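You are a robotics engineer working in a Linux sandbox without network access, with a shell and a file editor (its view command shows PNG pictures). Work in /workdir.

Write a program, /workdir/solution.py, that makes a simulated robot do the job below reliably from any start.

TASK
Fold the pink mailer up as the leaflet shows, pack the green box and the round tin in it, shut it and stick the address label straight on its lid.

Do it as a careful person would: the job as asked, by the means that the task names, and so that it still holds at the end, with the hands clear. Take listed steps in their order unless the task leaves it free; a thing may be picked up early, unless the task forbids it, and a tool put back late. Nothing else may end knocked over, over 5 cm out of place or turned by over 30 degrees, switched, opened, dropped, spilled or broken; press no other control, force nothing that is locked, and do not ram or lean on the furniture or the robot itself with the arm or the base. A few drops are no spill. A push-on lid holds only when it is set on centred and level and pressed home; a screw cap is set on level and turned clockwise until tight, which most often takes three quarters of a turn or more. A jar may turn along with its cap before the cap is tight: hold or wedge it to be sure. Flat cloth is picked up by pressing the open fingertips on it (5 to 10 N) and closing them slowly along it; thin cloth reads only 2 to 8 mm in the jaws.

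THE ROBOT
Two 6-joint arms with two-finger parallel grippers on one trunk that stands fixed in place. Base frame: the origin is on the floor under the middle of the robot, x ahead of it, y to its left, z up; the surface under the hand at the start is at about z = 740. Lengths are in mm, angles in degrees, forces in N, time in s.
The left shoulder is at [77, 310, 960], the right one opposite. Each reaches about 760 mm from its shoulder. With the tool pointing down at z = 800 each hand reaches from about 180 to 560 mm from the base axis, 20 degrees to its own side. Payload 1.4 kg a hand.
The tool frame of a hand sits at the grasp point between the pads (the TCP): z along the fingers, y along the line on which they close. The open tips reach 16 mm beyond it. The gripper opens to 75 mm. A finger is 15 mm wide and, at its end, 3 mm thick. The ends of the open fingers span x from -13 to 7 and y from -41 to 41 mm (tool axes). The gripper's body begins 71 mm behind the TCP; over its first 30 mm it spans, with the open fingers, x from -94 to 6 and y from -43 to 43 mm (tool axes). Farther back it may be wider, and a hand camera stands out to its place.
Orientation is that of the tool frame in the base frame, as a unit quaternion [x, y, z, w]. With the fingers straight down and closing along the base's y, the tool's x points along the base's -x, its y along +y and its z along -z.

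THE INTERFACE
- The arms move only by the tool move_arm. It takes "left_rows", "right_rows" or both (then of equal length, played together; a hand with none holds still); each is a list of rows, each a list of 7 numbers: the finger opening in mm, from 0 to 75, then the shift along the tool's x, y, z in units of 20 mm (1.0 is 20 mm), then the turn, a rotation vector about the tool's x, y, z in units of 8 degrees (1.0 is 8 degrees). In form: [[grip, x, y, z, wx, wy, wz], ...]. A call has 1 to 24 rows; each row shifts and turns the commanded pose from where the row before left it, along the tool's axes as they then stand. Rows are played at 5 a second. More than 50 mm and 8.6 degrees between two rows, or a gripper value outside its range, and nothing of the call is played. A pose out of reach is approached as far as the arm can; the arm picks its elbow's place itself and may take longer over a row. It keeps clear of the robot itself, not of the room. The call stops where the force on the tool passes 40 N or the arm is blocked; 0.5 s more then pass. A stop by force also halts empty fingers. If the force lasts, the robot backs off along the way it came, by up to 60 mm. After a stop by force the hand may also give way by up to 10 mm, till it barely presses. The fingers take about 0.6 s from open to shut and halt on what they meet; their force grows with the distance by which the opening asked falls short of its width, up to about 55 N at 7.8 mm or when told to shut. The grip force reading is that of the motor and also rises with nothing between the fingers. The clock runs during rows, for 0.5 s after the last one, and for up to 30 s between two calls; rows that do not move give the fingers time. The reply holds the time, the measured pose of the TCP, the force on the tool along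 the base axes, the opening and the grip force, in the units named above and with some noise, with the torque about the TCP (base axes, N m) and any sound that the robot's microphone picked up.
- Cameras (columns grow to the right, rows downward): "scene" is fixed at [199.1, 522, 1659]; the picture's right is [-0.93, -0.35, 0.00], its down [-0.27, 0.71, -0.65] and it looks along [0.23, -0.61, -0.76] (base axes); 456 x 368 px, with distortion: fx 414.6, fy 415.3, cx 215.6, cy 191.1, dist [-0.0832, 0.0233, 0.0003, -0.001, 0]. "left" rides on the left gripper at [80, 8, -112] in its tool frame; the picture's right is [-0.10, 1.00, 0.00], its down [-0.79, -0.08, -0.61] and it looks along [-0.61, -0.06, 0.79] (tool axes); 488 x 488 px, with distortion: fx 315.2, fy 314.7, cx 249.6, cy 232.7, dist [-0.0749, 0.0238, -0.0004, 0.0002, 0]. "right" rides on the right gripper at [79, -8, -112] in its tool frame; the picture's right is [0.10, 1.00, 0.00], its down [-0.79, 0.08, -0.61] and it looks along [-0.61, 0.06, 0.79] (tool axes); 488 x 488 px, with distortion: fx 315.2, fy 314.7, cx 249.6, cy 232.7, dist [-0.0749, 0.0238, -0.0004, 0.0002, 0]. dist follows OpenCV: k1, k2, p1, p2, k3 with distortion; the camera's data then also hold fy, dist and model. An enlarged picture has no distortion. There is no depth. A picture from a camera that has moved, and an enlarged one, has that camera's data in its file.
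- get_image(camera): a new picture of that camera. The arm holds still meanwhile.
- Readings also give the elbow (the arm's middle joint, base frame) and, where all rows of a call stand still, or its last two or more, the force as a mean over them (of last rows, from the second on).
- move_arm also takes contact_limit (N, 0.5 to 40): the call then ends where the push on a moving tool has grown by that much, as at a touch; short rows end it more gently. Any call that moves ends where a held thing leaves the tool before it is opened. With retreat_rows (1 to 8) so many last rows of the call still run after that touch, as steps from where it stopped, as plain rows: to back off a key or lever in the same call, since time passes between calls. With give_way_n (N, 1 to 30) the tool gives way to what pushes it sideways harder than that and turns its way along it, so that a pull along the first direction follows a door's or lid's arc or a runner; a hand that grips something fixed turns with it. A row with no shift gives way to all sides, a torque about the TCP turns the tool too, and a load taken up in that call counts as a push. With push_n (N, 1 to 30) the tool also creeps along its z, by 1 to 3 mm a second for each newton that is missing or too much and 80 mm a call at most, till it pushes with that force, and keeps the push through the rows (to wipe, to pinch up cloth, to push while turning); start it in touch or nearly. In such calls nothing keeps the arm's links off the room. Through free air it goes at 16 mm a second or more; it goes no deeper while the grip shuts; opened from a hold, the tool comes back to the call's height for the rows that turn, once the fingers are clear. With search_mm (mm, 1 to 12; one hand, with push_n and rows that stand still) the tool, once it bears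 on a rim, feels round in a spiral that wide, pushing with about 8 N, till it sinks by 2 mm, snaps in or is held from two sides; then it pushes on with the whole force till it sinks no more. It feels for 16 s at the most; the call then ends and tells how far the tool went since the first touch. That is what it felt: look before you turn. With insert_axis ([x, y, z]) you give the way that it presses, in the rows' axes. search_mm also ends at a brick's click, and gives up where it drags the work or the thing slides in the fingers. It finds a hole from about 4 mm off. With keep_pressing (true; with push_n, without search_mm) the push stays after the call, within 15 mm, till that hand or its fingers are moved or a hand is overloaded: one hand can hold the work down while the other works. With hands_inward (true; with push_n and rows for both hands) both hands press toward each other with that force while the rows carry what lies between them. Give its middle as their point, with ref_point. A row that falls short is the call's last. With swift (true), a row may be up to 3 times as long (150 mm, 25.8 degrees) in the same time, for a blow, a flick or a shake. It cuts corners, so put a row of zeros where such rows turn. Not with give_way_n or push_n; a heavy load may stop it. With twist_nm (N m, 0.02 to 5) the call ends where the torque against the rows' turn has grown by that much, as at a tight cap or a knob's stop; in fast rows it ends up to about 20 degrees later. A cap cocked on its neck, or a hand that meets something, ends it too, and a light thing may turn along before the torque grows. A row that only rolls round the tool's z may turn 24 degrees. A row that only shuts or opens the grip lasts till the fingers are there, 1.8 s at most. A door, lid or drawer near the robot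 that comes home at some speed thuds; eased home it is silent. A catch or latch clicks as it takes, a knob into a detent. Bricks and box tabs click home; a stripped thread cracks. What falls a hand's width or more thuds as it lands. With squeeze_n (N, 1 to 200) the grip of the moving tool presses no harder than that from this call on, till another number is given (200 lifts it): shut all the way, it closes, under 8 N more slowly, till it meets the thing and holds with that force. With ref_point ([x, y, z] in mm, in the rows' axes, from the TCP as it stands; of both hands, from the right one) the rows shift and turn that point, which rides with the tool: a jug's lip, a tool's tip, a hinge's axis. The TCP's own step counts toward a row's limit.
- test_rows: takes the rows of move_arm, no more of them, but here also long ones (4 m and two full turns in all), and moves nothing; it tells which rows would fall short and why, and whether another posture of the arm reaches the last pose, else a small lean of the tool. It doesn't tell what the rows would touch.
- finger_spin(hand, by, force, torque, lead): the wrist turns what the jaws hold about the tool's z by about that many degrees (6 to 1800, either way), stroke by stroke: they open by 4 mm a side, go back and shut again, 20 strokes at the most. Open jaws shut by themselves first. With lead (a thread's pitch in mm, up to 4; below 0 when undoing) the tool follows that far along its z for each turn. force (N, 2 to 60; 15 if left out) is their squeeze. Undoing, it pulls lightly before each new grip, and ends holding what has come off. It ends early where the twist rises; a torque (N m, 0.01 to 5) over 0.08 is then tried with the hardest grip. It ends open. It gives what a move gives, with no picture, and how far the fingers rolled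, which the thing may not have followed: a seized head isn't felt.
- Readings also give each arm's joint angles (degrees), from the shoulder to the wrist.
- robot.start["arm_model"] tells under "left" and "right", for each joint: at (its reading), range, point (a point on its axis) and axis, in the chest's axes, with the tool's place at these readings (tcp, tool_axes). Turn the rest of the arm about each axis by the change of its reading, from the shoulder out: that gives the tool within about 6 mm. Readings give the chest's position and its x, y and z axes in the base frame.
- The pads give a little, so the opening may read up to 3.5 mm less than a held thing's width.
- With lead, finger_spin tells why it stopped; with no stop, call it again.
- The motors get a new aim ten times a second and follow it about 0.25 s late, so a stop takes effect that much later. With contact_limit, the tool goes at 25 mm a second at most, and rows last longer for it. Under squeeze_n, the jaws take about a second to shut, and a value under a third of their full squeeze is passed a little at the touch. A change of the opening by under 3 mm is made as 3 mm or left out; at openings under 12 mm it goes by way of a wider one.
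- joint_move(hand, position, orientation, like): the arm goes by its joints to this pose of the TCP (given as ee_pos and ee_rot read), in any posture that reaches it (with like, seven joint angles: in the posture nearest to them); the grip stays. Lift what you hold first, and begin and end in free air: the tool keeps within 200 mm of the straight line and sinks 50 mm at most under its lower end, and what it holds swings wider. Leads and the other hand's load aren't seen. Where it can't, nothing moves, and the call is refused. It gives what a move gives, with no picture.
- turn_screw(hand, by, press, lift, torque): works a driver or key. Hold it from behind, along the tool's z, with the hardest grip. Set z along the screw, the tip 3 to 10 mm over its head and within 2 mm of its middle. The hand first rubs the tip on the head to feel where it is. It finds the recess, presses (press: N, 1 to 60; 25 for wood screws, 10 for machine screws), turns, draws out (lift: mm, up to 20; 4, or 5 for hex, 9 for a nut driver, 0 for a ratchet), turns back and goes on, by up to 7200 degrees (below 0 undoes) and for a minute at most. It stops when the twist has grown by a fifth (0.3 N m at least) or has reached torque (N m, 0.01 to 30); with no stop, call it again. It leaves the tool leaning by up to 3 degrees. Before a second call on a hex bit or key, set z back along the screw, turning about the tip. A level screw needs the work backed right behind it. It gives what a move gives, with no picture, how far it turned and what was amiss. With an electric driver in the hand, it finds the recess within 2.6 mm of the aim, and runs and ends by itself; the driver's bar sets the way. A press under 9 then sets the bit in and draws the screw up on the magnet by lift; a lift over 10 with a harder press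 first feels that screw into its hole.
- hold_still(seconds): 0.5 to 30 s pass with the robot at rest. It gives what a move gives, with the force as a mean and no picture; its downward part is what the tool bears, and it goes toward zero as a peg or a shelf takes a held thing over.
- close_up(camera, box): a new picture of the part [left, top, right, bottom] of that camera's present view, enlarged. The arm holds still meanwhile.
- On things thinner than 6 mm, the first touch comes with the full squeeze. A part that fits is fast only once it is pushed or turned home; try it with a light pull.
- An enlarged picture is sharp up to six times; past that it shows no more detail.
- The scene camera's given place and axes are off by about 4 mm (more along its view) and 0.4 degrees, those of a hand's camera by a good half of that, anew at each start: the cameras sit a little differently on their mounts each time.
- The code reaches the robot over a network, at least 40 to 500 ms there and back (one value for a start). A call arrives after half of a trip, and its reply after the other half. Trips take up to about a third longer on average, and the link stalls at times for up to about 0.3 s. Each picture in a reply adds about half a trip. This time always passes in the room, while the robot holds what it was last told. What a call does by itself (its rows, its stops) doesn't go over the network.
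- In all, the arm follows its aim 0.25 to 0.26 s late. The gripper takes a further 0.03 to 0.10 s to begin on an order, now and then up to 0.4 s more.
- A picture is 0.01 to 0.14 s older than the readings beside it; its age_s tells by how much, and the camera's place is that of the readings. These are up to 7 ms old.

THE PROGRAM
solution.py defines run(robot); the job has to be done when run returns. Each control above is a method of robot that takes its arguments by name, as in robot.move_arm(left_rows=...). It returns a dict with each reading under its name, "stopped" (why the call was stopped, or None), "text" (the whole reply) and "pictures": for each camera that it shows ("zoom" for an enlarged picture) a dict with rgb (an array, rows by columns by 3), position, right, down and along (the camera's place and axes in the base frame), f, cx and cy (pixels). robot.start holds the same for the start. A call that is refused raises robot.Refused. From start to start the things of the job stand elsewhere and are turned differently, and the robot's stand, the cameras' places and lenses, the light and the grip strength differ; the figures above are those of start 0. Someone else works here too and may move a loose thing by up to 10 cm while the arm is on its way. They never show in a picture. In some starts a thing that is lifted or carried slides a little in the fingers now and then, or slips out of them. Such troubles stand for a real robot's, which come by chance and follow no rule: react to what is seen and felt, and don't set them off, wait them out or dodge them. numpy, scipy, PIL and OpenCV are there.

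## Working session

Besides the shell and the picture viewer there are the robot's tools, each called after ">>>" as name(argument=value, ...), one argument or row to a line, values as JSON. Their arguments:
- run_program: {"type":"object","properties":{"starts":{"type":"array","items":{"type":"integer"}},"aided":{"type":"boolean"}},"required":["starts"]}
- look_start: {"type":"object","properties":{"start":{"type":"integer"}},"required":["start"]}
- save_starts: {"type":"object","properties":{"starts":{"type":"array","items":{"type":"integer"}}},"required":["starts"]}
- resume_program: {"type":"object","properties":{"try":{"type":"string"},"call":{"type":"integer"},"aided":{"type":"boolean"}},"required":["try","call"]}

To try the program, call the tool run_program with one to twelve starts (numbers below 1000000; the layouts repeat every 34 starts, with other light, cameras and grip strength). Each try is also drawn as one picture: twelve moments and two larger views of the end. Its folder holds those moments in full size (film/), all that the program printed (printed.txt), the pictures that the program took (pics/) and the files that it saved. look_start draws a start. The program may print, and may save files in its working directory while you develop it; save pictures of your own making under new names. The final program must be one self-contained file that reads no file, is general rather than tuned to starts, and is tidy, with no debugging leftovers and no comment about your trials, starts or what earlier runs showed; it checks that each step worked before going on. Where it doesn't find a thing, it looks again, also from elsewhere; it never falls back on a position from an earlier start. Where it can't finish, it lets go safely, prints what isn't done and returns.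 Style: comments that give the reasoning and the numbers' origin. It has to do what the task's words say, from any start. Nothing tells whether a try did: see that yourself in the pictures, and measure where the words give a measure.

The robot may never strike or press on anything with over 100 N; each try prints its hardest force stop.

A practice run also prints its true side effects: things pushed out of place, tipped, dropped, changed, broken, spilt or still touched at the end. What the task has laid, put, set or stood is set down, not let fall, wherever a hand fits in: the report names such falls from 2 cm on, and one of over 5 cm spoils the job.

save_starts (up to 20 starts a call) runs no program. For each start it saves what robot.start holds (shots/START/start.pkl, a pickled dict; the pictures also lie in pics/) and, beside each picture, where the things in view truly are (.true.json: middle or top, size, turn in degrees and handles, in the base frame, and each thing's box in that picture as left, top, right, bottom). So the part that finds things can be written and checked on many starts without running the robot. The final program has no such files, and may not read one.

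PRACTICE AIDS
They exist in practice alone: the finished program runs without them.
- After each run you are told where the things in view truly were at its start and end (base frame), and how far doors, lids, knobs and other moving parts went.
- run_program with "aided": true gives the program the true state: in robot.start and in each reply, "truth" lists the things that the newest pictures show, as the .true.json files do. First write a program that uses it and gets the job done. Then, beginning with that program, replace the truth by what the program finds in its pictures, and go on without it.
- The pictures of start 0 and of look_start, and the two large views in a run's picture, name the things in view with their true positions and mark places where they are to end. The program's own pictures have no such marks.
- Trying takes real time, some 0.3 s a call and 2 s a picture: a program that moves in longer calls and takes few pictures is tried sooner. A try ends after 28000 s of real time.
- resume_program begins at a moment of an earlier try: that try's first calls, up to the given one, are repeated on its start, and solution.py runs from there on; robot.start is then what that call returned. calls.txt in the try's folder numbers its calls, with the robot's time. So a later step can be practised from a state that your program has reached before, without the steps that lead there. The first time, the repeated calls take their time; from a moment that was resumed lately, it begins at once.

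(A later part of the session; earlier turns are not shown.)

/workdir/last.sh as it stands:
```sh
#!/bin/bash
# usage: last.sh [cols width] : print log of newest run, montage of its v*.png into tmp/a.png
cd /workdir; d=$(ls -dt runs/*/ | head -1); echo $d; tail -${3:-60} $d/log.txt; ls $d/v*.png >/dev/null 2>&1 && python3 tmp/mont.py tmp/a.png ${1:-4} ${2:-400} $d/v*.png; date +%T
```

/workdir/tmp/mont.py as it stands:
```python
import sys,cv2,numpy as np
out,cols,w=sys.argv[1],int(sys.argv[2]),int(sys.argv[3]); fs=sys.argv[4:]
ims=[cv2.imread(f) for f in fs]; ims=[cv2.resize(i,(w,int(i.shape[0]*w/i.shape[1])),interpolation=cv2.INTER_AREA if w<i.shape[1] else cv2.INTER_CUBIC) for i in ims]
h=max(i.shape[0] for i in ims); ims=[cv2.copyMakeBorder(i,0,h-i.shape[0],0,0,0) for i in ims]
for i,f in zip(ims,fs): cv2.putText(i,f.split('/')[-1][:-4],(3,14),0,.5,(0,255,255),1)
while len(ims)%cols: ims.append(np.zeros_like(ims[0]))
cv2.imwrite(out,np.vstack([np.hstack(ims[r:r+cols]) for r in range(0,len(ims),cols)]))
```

```bash
cd /workdir; ./last.sh 6 280 200 | grep -v 'NEAR'
```

```text
runs/063_start5/
#188 338.3 L at [-14.3 199.9 171.4] d [ 5.7 -0.1  1.4] r [0.1 1.5 0.5] F [ 4.8 -0.4  0.1] w 40.4 g 0.1 
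#189   >> M[344.0, -19.0, 741.0] -1.0 tilt 0 Rt=85 Ro=90 Rfe=89 Ri=95 lid=2 tuck=-1 Lw=3 F=88 B=88
#190 341.1 R at [-58.4 -44.2  36.8] d [-0.6  0.8 -0.4] r [ 0.  -0.3  0.6] F [ 0.2 -1.9  3.7] w 30.4 g 0.0 
#191 342.5 R at [-56.3 -44.8  36. ] d [-1.   0.2 -1.4] r [-0.   0.   0.1] F [-0.2  1.9  2.7] w 2.6 g 50.9 
#192 344.1 R at [-46.1 -74.5  36.8] d [-3.2  2.2 -2.6] r [-0.1  0.3  0.1] F [-0.4  0.1  0.4] w 2.6 g 51.5 
#193 345.1 R at [-57.4 -44.   36.2] d [-2.2  1.  -1.2] r [-0.2  0.1  0.4] F [-0.4 -0.4  5.6] w 2.6 g 50.9 
#194   >> M[352.0, -48.0, 742.0] 0.0 tilt 1 Rfe=90 F=89 Rt=85 Ri=95 Ro=90 B=88 lid=1 Lfe=-7 Lw=3
#195 348.3 L at [-75.3 122.2  18.4] d [-1.4  1.4  3.5] r [0.  1.4 0.1] F [-1.6  4.1  3.5] 
#196   >> M[352.0, -49.0, 742.0] 0.0 tilt 1 Lfe=-7 Rfe=90 F=89 Rt=85 Ri=95 Ro=90 B=88 Lbe=5
#197 350.2 L at [-31.7 113.4  20.6] d [ 0.3 -3.   4.7] r [-1.2  1.1 -0. ] F [-3.5  1.8  0.7] 
#198   >> M[352.0, -49.0, 742.0] 0.0 tilt 0 Lfe=55 Rfe=90 F=89 Rt=85 Ri=95 Ro=90 Lbe=5 Lw=3 B=88
#199 352.4 L at [-31.4  59.5  19.8] d [-6.4 -0.5  3.8] r [-0.8  2.8 -0.3] F [-1.5  1.3 -0.6] 
#200   >> M[352.0, -49.0, 742.0] 0.0 tilt 0 Lfe=149 Rfe=90 F=89 Rt=85 Ri=95 Ro=90 Lbe=5 B=88 Lw=3
#202 361.2 L at [-18.2 151.3  98.8] d [ 1.8  1.3 -1.2] r [0.  1.4 0.7] F [-0.9  0.7 -3. ] 
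#203   >> M[352.0, -49.0, 742.0] 0.0 tilt 0 Rfe=90 F=89 Rt=85 Ri=95 Ro=90 Lw=3 Lfe=87 Lbe=5 B=88
#204 363.8 L at [ 72.1 130.5  17.4] d [5.8 6.4 6.3] r [-0.6  0.9  1.2] F [-2.   5.1  3.5] 
#205   >> M[354.0, -52.0, 741.0] -1.0 tilt 0 Lbe=5 Rfe=90 F=88 Rt=85 Ri=95 Ro=90 Lw=4 Lfe=87 B=88
#206 365.5 L at [ 35.7 122.5  11.7] d [ 3.7  6.1 -0.3] r [-0.1  1.4  1.3] F [5.2 3.2 0.5] 
#207   >> M[354.0, -52.0, 742.0] -1.0 tilt 1 Lbe=34 Rfe=90 F=89 Rt=85 Ri=95 Ro=90 Lfe=87 Lw=17 B=91
#208 367.7 L at [53.3 81.  12.8] d [23.5 25.7  0.7] r [2.  0.5 6.2] F [-0.7 12.6  2. ] 
#209   >> M[369.0, -73.0, 742.0] -13.0 tilt 0 Lt=1 Lbe=60 Rfe=90 Lfe=87 F=90 Rt=85 Ri=95 Ro=90 Lw=52
#211 376.8 L at [-16.2 150.8  99.6] d [ 3.8  0.8 -0.4] r [-0.2  1.5  0.5] F [ 0.7 -0.4 -0.9] 
#212   >> M[353.0, -57.0, 745.0] -1.0 tilt 3 Rfe=90 F=91 Rt=85 Ri=95 Ro=90 Lw=28 Lfe=87 Lbe=33 B=91
SAVED s8 call 212
#213 380.8 L at [-19.7 208.9  35.4] d [2.3 0.2 3.6] r [-0.4  0.8  0.2] F [-1.   0.3  2.9] w 56.0 g 0.0 
#213 380.8 R at [-56.6 -50.   42.3] d [-1.4 -0.1 -3.3] r [-0.9  0.4 -0. ] F [ 1.2  0.3 -1.9] w 2.6 g 50.8 
#214 382.2 L at [-19.5 171.7  31.5] d [2.5 0.9 3.6] r [-0.2  0.8  0.2] F [1.2 0.8 1.2] w 56.0 g 0.2 
#215   >> M[350.0, -57.0, 756.0] -1.0 tilt 8 Rfe=90 F=91 Rt=85 Ri=95 Ro=90 Lfe=87 Lbe=33 B=91
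#216 383.4 R at [-58.7 -46.1  36.5] d [-3.4 -1.1 -0.9] r [-0.3  0.6  0.2] F [-1.6 -1.7  3. ] w 2.6 g 50.7 
#217   >> M[350.0, -58.0, 746.0] -1.0 tilt 3 Li=5 Rfe=90 F=91 Rt=85 Ri=95 Ro=90 Lo=2 Lfe=87 Lbe=33 B=91
#218 385.9 L at [-18.4 116.8  64.7] d [ 3.6 -0.8  7.7] r [-1.1  0.4  0.3] F [-2.2  4.   2.3] w 41.3 g 0.3 
#219   >> M[350.0, -58.0, 746.0] -1.0 tilt 2 Li=11 Rfe=90 F=90 Lfe=87 Rt=85 Ri=95 Ro=90 Lo=5 Lbe=33 Lw=28 B=88
#220 387.5 L at [-18.1 134.3  51.1] d [5.9 3.2 6.9] r [-0.9  0.9  0.9] F [0.4 6.5 3.8] w 18.6 g 23.3 
#221   >> M[350.0, -61.0, 742.0] -2.0 tilt 0 Li=-2 Rfe=90 F=89 Rt=85 Ri=95 Ro=90 Lfe=87 Lbe=33 Lw=28 B=88
#222 391.4 L at [-18.7 127.3  60.1] d [ 5.3 39.  -1.8] r [7.6 0.6 0.9] F [-2.1 12.5 -2. ] w 2.7 g 27.3 
#223   >> M[350.0, -62.0, 743.0] -2.0 tilt 1 Li=3 Rfe=90 F=90 Rt=85 Ri=95 Lfe=87 Ro=90 Lo=7 Lbe=33 Rbe=89 Lw=68
#224 394.0 L at [-23.1 144.1 119.6] d [ 0.9  2.4 -2. ] r [0.1 1.7 0.5] F [-3.9  3.3 -3.5] w 30.3 g 0.1 
#225   >> M[350.0, -62.0, 742.0] -1.0 tilt 0 Rfe=90 F=89 Rt=85 Ri=95 Ro=90 Lw=32 Li=1 Lfe=87 B=88 Lbe=33
#226 398.5 L at [-14.8 106.2  47.4] d [  1.2  35.4 -16.8] r [6.8 2.5 3.4] F [-0.9 11.1  3.3] w 48.5 g 3.2 
#227   >> M[351.0, -64.0, 741.0] -2.0 tilt 0 Li=4 Rfe=90 Lfe=87 F=89 Lo=7 Rt=84 Ri=95 Ro=90 Lbe=49 Lw=32 B=87
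    ! stopped in row 9 (left hand): the held thing left the tool; the commanded pose is now the measured one
#228 401.7 L at [-13.7 111.5  32. ] d [ 2.3 37.5 18. ] r [8.1 0.3 1.4] F [ 0.9 -0.2  0.3] w 30.4 g 0.9 stopped in row 9 (left hand): the held thing left the tool; the commanded pose is now the measured one
#231   >> M[353.0, -66.0, 742.0] -3.0 tilt 0 Lfe=51 Li=5 Rfe=90 F=89 Rt=84 Ri=95 Ro=90 Lbe=37 Lw=24 B=90
#232 405.2 L at [-12.2 116.1  31.6] d [ 1.8 31.1 15.6] r [ 7.2 -1.9  2.3] F [-5.   3.8 13.4] w 18.9 g 50.8 
#233   >> M[352.0, -67.0, 742.0] -4.0 tilt 0 Lfe=39 Li=-7 Rfe=90 F=88 Ri=95 Rt=84 Ro=90 Lbe=38 Lw=24 B=90
#234 406.4 L at [-12.3 112.3  30.6] d [ 1.7 27.3  2.6] r [ 5.8 -1.3  1.2] F [-4.1  6.4  3.1] w 24.3 g 20.0 
#235 408.0 L at [-12.1 112.1  30.9] d [ 1.9 27.1  2.9] r [ 5.8 -1.3  1.2] F [-2.4  5.7  4.5] w 24.6 g 7.0 
    TIGHT body 8 arms 35 real 62
#236 409.8 L at [-14.6 111.7  28. ] d [-0.6 26.7  6. ] r [ 5.8 -0.4  0.9] F [-0.8  4.8 16.3] w 24.6 g 6.9 
#237   >> M[352.0, -67.0, 742.0] -4.0 tilt 0 Lfe=45 Li=1 Rfe=90 F=89 Ri=95 Rt=84 Ro=90 Lbe=44 Lw=22 B=90
    TIGHT body 12 arms 37 real 62
#238 412.7 L at [-18.5  87.7  92.6] d [1.5 2.7 2.6] r [ 0.8 -0.7  0.2] F [-0.   1.2  0.6] w 25.7 g 0.0 
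#239   >> M[352.0, -63.0, 744.0] -3.0 tilt 1 Rfe=90 F=88 Rt=84 Ri=95 Ro=90 Lfe=65 Lw=24 Li=1 Lbe=34 B=89
SAVED s9 call 239
16:55:14
```

```bash
cd /workdir && ls && ls dev tmp runs | head -150 && wc -l dev/*.py tmp/lib.py && cat mk.sh dry.sh last.sh
```

```text
__pycache__
dev
dry.sh
last.sh
mk.sh
pics
runs
shots
solution.py
start0
tmp
dev:
a_core.py
b_move.py
base0.py
c_shape.py
cal14.pkl
cal5.pkl
d_model.py
exp.py
h_fold.py
kin0.py
vis0.py
z_dev.py

runs:
003_start10
004_start14
005_start14
005_start5
006_start5
007_start5
008_start5
009_start5
010_start5
011_start5
012_start5
013_start5
014_start5
015_start5
016_start5
017_start5
018_start5
019_start5
020_start5
021_start5
022_start5
023_start5
024_start5
025_start5
026_start5
027_start5
028_start5
029_start5
030_start5
031_start5
032_start5
033_start5
034_start5
035_start5
036_start5
037_start5
038_start5
039_start5
040_start5
041_start5
042_start5
043_start5
044_start5
045_start5
046_start5
047_start5
048_start5
049_start5
050_start5
051_start5
052_start5
053_start5
054_start5
055_start5
056_start5
057_start5
058_start5
059_start5
060_start5
061_start5
062_start5
063_start5

tmp:
a.png
b.png
cal.py
dry
e.py
fit.py
geo.py
lay.pkl
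lay.py
lib.py
m0.png
m1.png
m2.png
maps.py
mkcal.py
mont.py
o1.py
pre.py
rect.png
rect.py
res14.pkl
res5.pkl
s0.png
t.py
tab.py
  135 dev/a_core.py
  108 dev/b_move.py
   37 dev/base0.py
   52 dev/c_shape.py
   78 dev/d_model.py
  107 dev/exp.py
   88 dev/h_fold.py
   28 dev/kin0.py
   24 dev/vis0.py
  213 dev/z_dev.py
   95 tmp/lib.py
  965 total
#!/bin/bash
# usage: mk.sh  (experiment text on stdin)
cd /workdir; cat > dev/exp.py; cat dev/[a-y]_*.py dev/z_dev.py dev/exp.py > solution.py; python3 -m py_compile solution.py
#!/bin/bash
# usage: dry.sh START : kinematic dry run of solution.py
mkdir -p /workdir/tmp/dry; cd /workdir/tmp/dry; DRY=1 python3 -c "
import pickle,runpy
class R: start=pickle.load(open('/workdir/shots/$1/start.pkl','rb')); Refused=RuntimeError
try: runpy.run_path('/workdir/solution.py')['run'](R())
except Exception as e:
    import traceback; print(traceback.format_exc()[-600:])
"; if [ -z "$2" ]; then grep -A1 TIGHT log.txt | grep -v '^--'; tail -1 log.txt; else cat log.txt; fi
#!/bin/bash
# usage: last.sh [cols width] : print log of newest run, montage of its v*.png into tmp/a.png
cd /workdir; d=$(ls -dt runs/*/ | head -1); echo $d; tail -${3:-60} $d/log.txt; ls $d/v*.png >/dev/null 2>&1 && python3 tmp/mont.py tmp/a.png ${1:-4} ${2:-400} $d/v*.png; date +%T
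```

```bash
cd /workdir && cat dev/a_core.py dev/b_move.py
```

```text
import cv2
import numpy as np
from scipy.ndimage import map_coordinates
from scipy.optimize import least_squares
from scipy.spatial.transform import Rotation

SIDES = ("left", "right")
UP = np.array([0.0, 0.0, 1.0])
DOWN = np.diag([-1.0, 1.0, -1.0])  # fingers straight down, closing along y
TIP = 16.0  # the fingertips reach this far beyond the TCP


class Failed(Exception):
    """A step that cannot be finished; the text says what is left undone."""


def vec(*x):
    return np.array(x, float)


def unit(v):
    v = np.asarray(v, float)
    return v / np.linalg.norm(v, axis=-1, keepdims=True)


def cross(a, b):
    a, b = np.asarray(a, float), np.asarray(b, float)
    return a[..., [1, 2, 0]] * b[..., [2, 0, 1]] - a[..., [2, 0, 1]] * b[..., [1, 2, 0]]


def turn(rotvec):
    """Rotation matrix of a rotation vector in degrees."""
    return cv2.Rodrigues(np.radians(np.asarray(rotvec, float)))[0]


def turn_of(R):
    return Rotation.from_matrix(R).as_rotvec(degrees=True)


def rx(a):
    return turn([a, 0, 0])


def ry(a):
    return turn([0, a, 0])


def rz(a):
    return turn([0, 0, a])


def sind(a):
    return np.sin(np.radians(a))


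def cosd(a):
    return np.cos(np.radians(a))


def axes(z, x):
    """Tool orientation with the fingers along z and the camera's side as near to x as can be."""
    z = unit(z)
    x = unit(np.asarray(x, float) - np.dot(x, z) * z)
    return np.array([x, cross(z, x), z]).T


def blend(a, b, f):
    """The pose (point, orientation) that lies the share f of the way from a to b."""
    return a[0] + (b[0] - a[0]) * f, a[1] @ turn(turn_of(a[1].T @ b[1]) * f)


class Arm:
    """One arm's kinematics: as the motors read it, and as it truly stands."""

    USED = [0, 1, 3, 4, 5, 6]  # the third of the seven listed joints does not move
    # The errors that calibration finds, with the spread expected of each: joint zeros (degrees),
    # sag (degrees per N m of gravity), play towards the side that gravity pulls to (degrees),
    # the mount's tilt and shift, and the camera's turn and shift on the gripper.
    SPREAD = np.r_[[1.5] * 3, [3.5] * 3, 0.01, 0.06, 0.1, 0.15, 0.15, 0.01, [0.03] * 3, [0.1] * 3,
                   0.4, 0.5, 0.1, [10.0] * 3, [0.25] * 3, [2.0] * 3]
    USUAL = np.r_[[0.0] * 6, 0.0, 0.03, 0.05, 0.25, 0.2, 0.0, [0.0] * 3, [0.1] * 3,
                  0.0, -0.7, 0.0, [0.0] * 9]

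    def __init__(self, start, side):
        model, chest = start["arm_model"][side], np.array(start["chest position"], float)
        self.side = side
        self.at = np.array(model["at"])[self.USED]
        self.range = np.array(model["range"])[self.USED]
        self.points = np.array(model["point"])[self.USED] + chest
        self.axes = unit(np.array(model["axis"])[self.USED])
        self.tcp = np.array(model["tcp"]) + chest
        self.tool = Rotation.from_matrix(np.array(model["tool_axes"]).T).as_matrix()
        self.errors = self.USUAL.copy()

    def chain(self, q):
        """TCP, tool axes, and each joint's point and axis at the joint readings q."""
        R, t, points, dirs = np.eye(3), np.zeros(3), [], []
        for point, axis, angle in zip(self.points, self.axes, q - self.at):
            points.append(R @ point + t)
            dirs.append(R @ axis)
            R = R @ turn(axis * angle)
            t = points[-1] - R @ point
        return R @ self.tcp + t, R @ self.tool, np.array(points), np.array(dirs)

    def gravity(self, q):
        """Joint torques (N m) of rough link masses; calibration scales them."""
        p, R, P, A = self.chain(q)
        at = np.array([P[0], (P[1] + P[2]) / 2, (P[2] + P[3]) / 2, (P[3] + P[4]) / 2, P[5],
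                       p + R @ [-38, 0, -100]])
        weight = 9.81e-3 * vec(0, 1.3, 1.0, 0.45, 0.4, 0.7)
        lever = np.cumsum((at * weight[:, None])[::-1], 0)[::-1] - P * np.cumsum(weight[::-1])[::-1, None]
        return (A * cross(lever, -UP)).sum(1)

    def real(self, q, errors=None, load=None):
        """Like chain, with the calibrated errors."""
        e = self.errors if errors is None else errors
        load = self.gravity(q) if load is None else load
        p, R, P, A = self.chain(q + e[:6] + e[6:12] * load + e[12:18] * np.tanh(load / 0.05))
        Q = turn(e[18:21])
        t = self.points[0] + e[21:24] - Q @ self.points[0]
        return Q @ p + t, Q @ R, P @ Q.T + t, A @ Q.T

    def solve(self, p, R, q, real=True):
        """Joint readings near q for this TCP pose, and their margin to the stops (< 0: no reach)."""
        for _ in range(40):
            p1, R1, P, A = self.real(q) if real else self.chain(q)
            miss = np.r_[p - p1, 200 * np.radians(turn_of(R @ R1.T))]
            if np.abs(miss).max() < 0.05:
                break
            J = np.vstack([cross(A, p1 - P).T, 200 * A.T])
            step = np.degrees(np.linalg.solve(J.T @ J + 25 * np.eye(6), J.T @ miss))
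            q = q + step * min(1.0, 20 / np.abs(step).max())
        if np.abs(miss).max() > 0.5:
            return q, -np.abs(miss).max()
        return q, min((q - self.range[:, 0]).min(), (self.range[:, 1] - q).min())


# Joint stiffness (N m per radian), from the joints' lag under a measured push.
STIFFNESS = vec(80, 80, 80, 10, 10, 10)


def tip_of(p, R):
    return p + TIP * R[:, 2]


class At:
    """A point of a hand's way: the middle between the fingertips, the tool's axes, the opening
    and the force that the fingertips are to exert. Axes and opening stay if left out."""

    def __init__(self, tip, R=None, grip=None, push=(0, 0, 0), twist=(0, 0, 0)):
        self.tip, self.R, self.grip = np.array(tip, float), R, grip
        self.push, self.twist = np.array(push, float), np.array(twist, float)


class Hands:
    """Moves both hands in true (calibrated) coordinates."""

    def __init__(self, robot):
        self.robot = robot
        self.reply = robot.start
        self.arm = {s: Arm(robot.start, s) for s in SIDES}
        self.aim = {s: self.joints(s) for s in SIDES}  # the joint angles last commanded
        self.goal = {s: At(*self.pose(s), self.width(s)) for s in SIDES}  # what they stand for

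    def joints(self, side):
        return np.array(self.reply[side + "_joint angles"])[Arm.USED]

    def pose(self, side):
        p, R = self.arm[side].real(self.joints(side))[:2]
        return tip_of(p, R), R

    def force(self, side):
        return np.array(self.reply[side + "_contact_force"], float)

    def width(self, side):
        return float(self.reply[side + "_width"])

    def anchor(self, side):
        """Rows are steps from the last command, which is unknown at first and after a stop;
        a joint move to where the hand stands makes it known again."""
        q = self.joints(side)
        p, R = self.arm[side].chain(q)[:2]
        self.aim[side], self.goal[side] = q, At(*self.pose(side), self.goal[side].grip)
        try:
            self.reply = self.robot.joint_move(hand=side, position=p.tolist(),
                                               orientation=Rotation.from_matrix(R).as_quat().tolist(),
                                               like=np.insert(q, 2, 0.0).tolist())
        except self.robot.Refused:  # a stop has set the command to the measured pose anyway
            pass

    def track(self, side, way, speed):
        """One (command, joints at rest, way point) for each row along a list of At."""
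        arm, here, out = self.arm[side], self.goal[side], []
        q = self.aim[side]
        for goal in way:
            R = here.R if goal.R is None else goal.R
            grip = here.grip if goal.grip is None else goal.grip
            # A newton moves the command by up to 7 mm, so the push is ramped as well.
            steps = max(np.linalg.norm(goal.tip - here.tip) / (0.2 * speed), 1,
                        np.linalg.norm(turn_of(here.R.T @ R)) / 7, np.linalg.norm(goal.push - here.push) / 2.5)
            n = int(np.ceil(steps - 1e-3))
            for f in np.arange(1, n + 1) / n:
                at = At(*blend((here.tip, here.R), (goal.tip, R), f), here.grip + (grip - here.grip) * f,
                        here.push + (goal.push - here.push) * f, here.twist + (goal.twist - here.twist) * f)
                q, margin = arm.solve(at.tip - TIP * at.R[:, 2], at.R, q)
                if margin < 0.5:
                    raise Failed(f"the {side} arm cannot reach {np.round(at.tip)} ({np.round(q)})")
                P, A = arm.real(q)[2:]
                lead = np.degrees((cross(A, at.tip - P) @ at.push + A @ at.twist) / 1000 / STIFFNESS)
                out.append((q + lead, q, at))
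            here = at
        return out

    def play(self, tracks, **options):
        """Plays the tracks of one or both hands together. Returns why it was stopped, or None."""
        length = max(len(t) for t in tracks.values())
        tracks = {s: t + [t[-1]] * (length - len(t)) for s, t in tracks.items()}
        for first in range(0, length, 24):
            rows = {}
            for side, track in tracks.items():
                p0, R0 = self.arm[side].chain(self.aim[side])[:2]
                rows[side + "_rows"] = []
                for aim, _, at in track[first:first + 24]:
                    p, R = self.arm[side].chain(aim)[:2]
                    rows[side + "_rows"].append([float(at.grip), *(R0.T @ (p - p0) / 20), *(turn_of(R0.T @ R) / 8)])
                    p0, R0 = p, R
                self.aim[side], self.goal[side] = aim, at
            # Swift rows may be longer, which a push's ramp on top of a full step needs.
            swift = any(np.linalg.norm(r[1:4]) > 2.45 or np.linalg.norm(r[4:]) > 1.06 for t in rows.values() for r in t)
            self.reply = self.robot.move_arm(**rows, **options, **({"swift": True} if swift else {}))
            self.trace(tracks)
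            why = self.reply["stopped"] or ("out of reach" if "out of reach" in self.reply["text"] else None)
            if why:
                for side in SIDES:  # a stop resets the commands of both hands
                    self.anchor(side)
                return why
        return None

    def move(self, speed=120, options=None, **ways):
        return self.play({s: self.track(s, w, speed) for s, w in ways.items()}, **(options or {}))

    def trace(self, sides):
        pass
```

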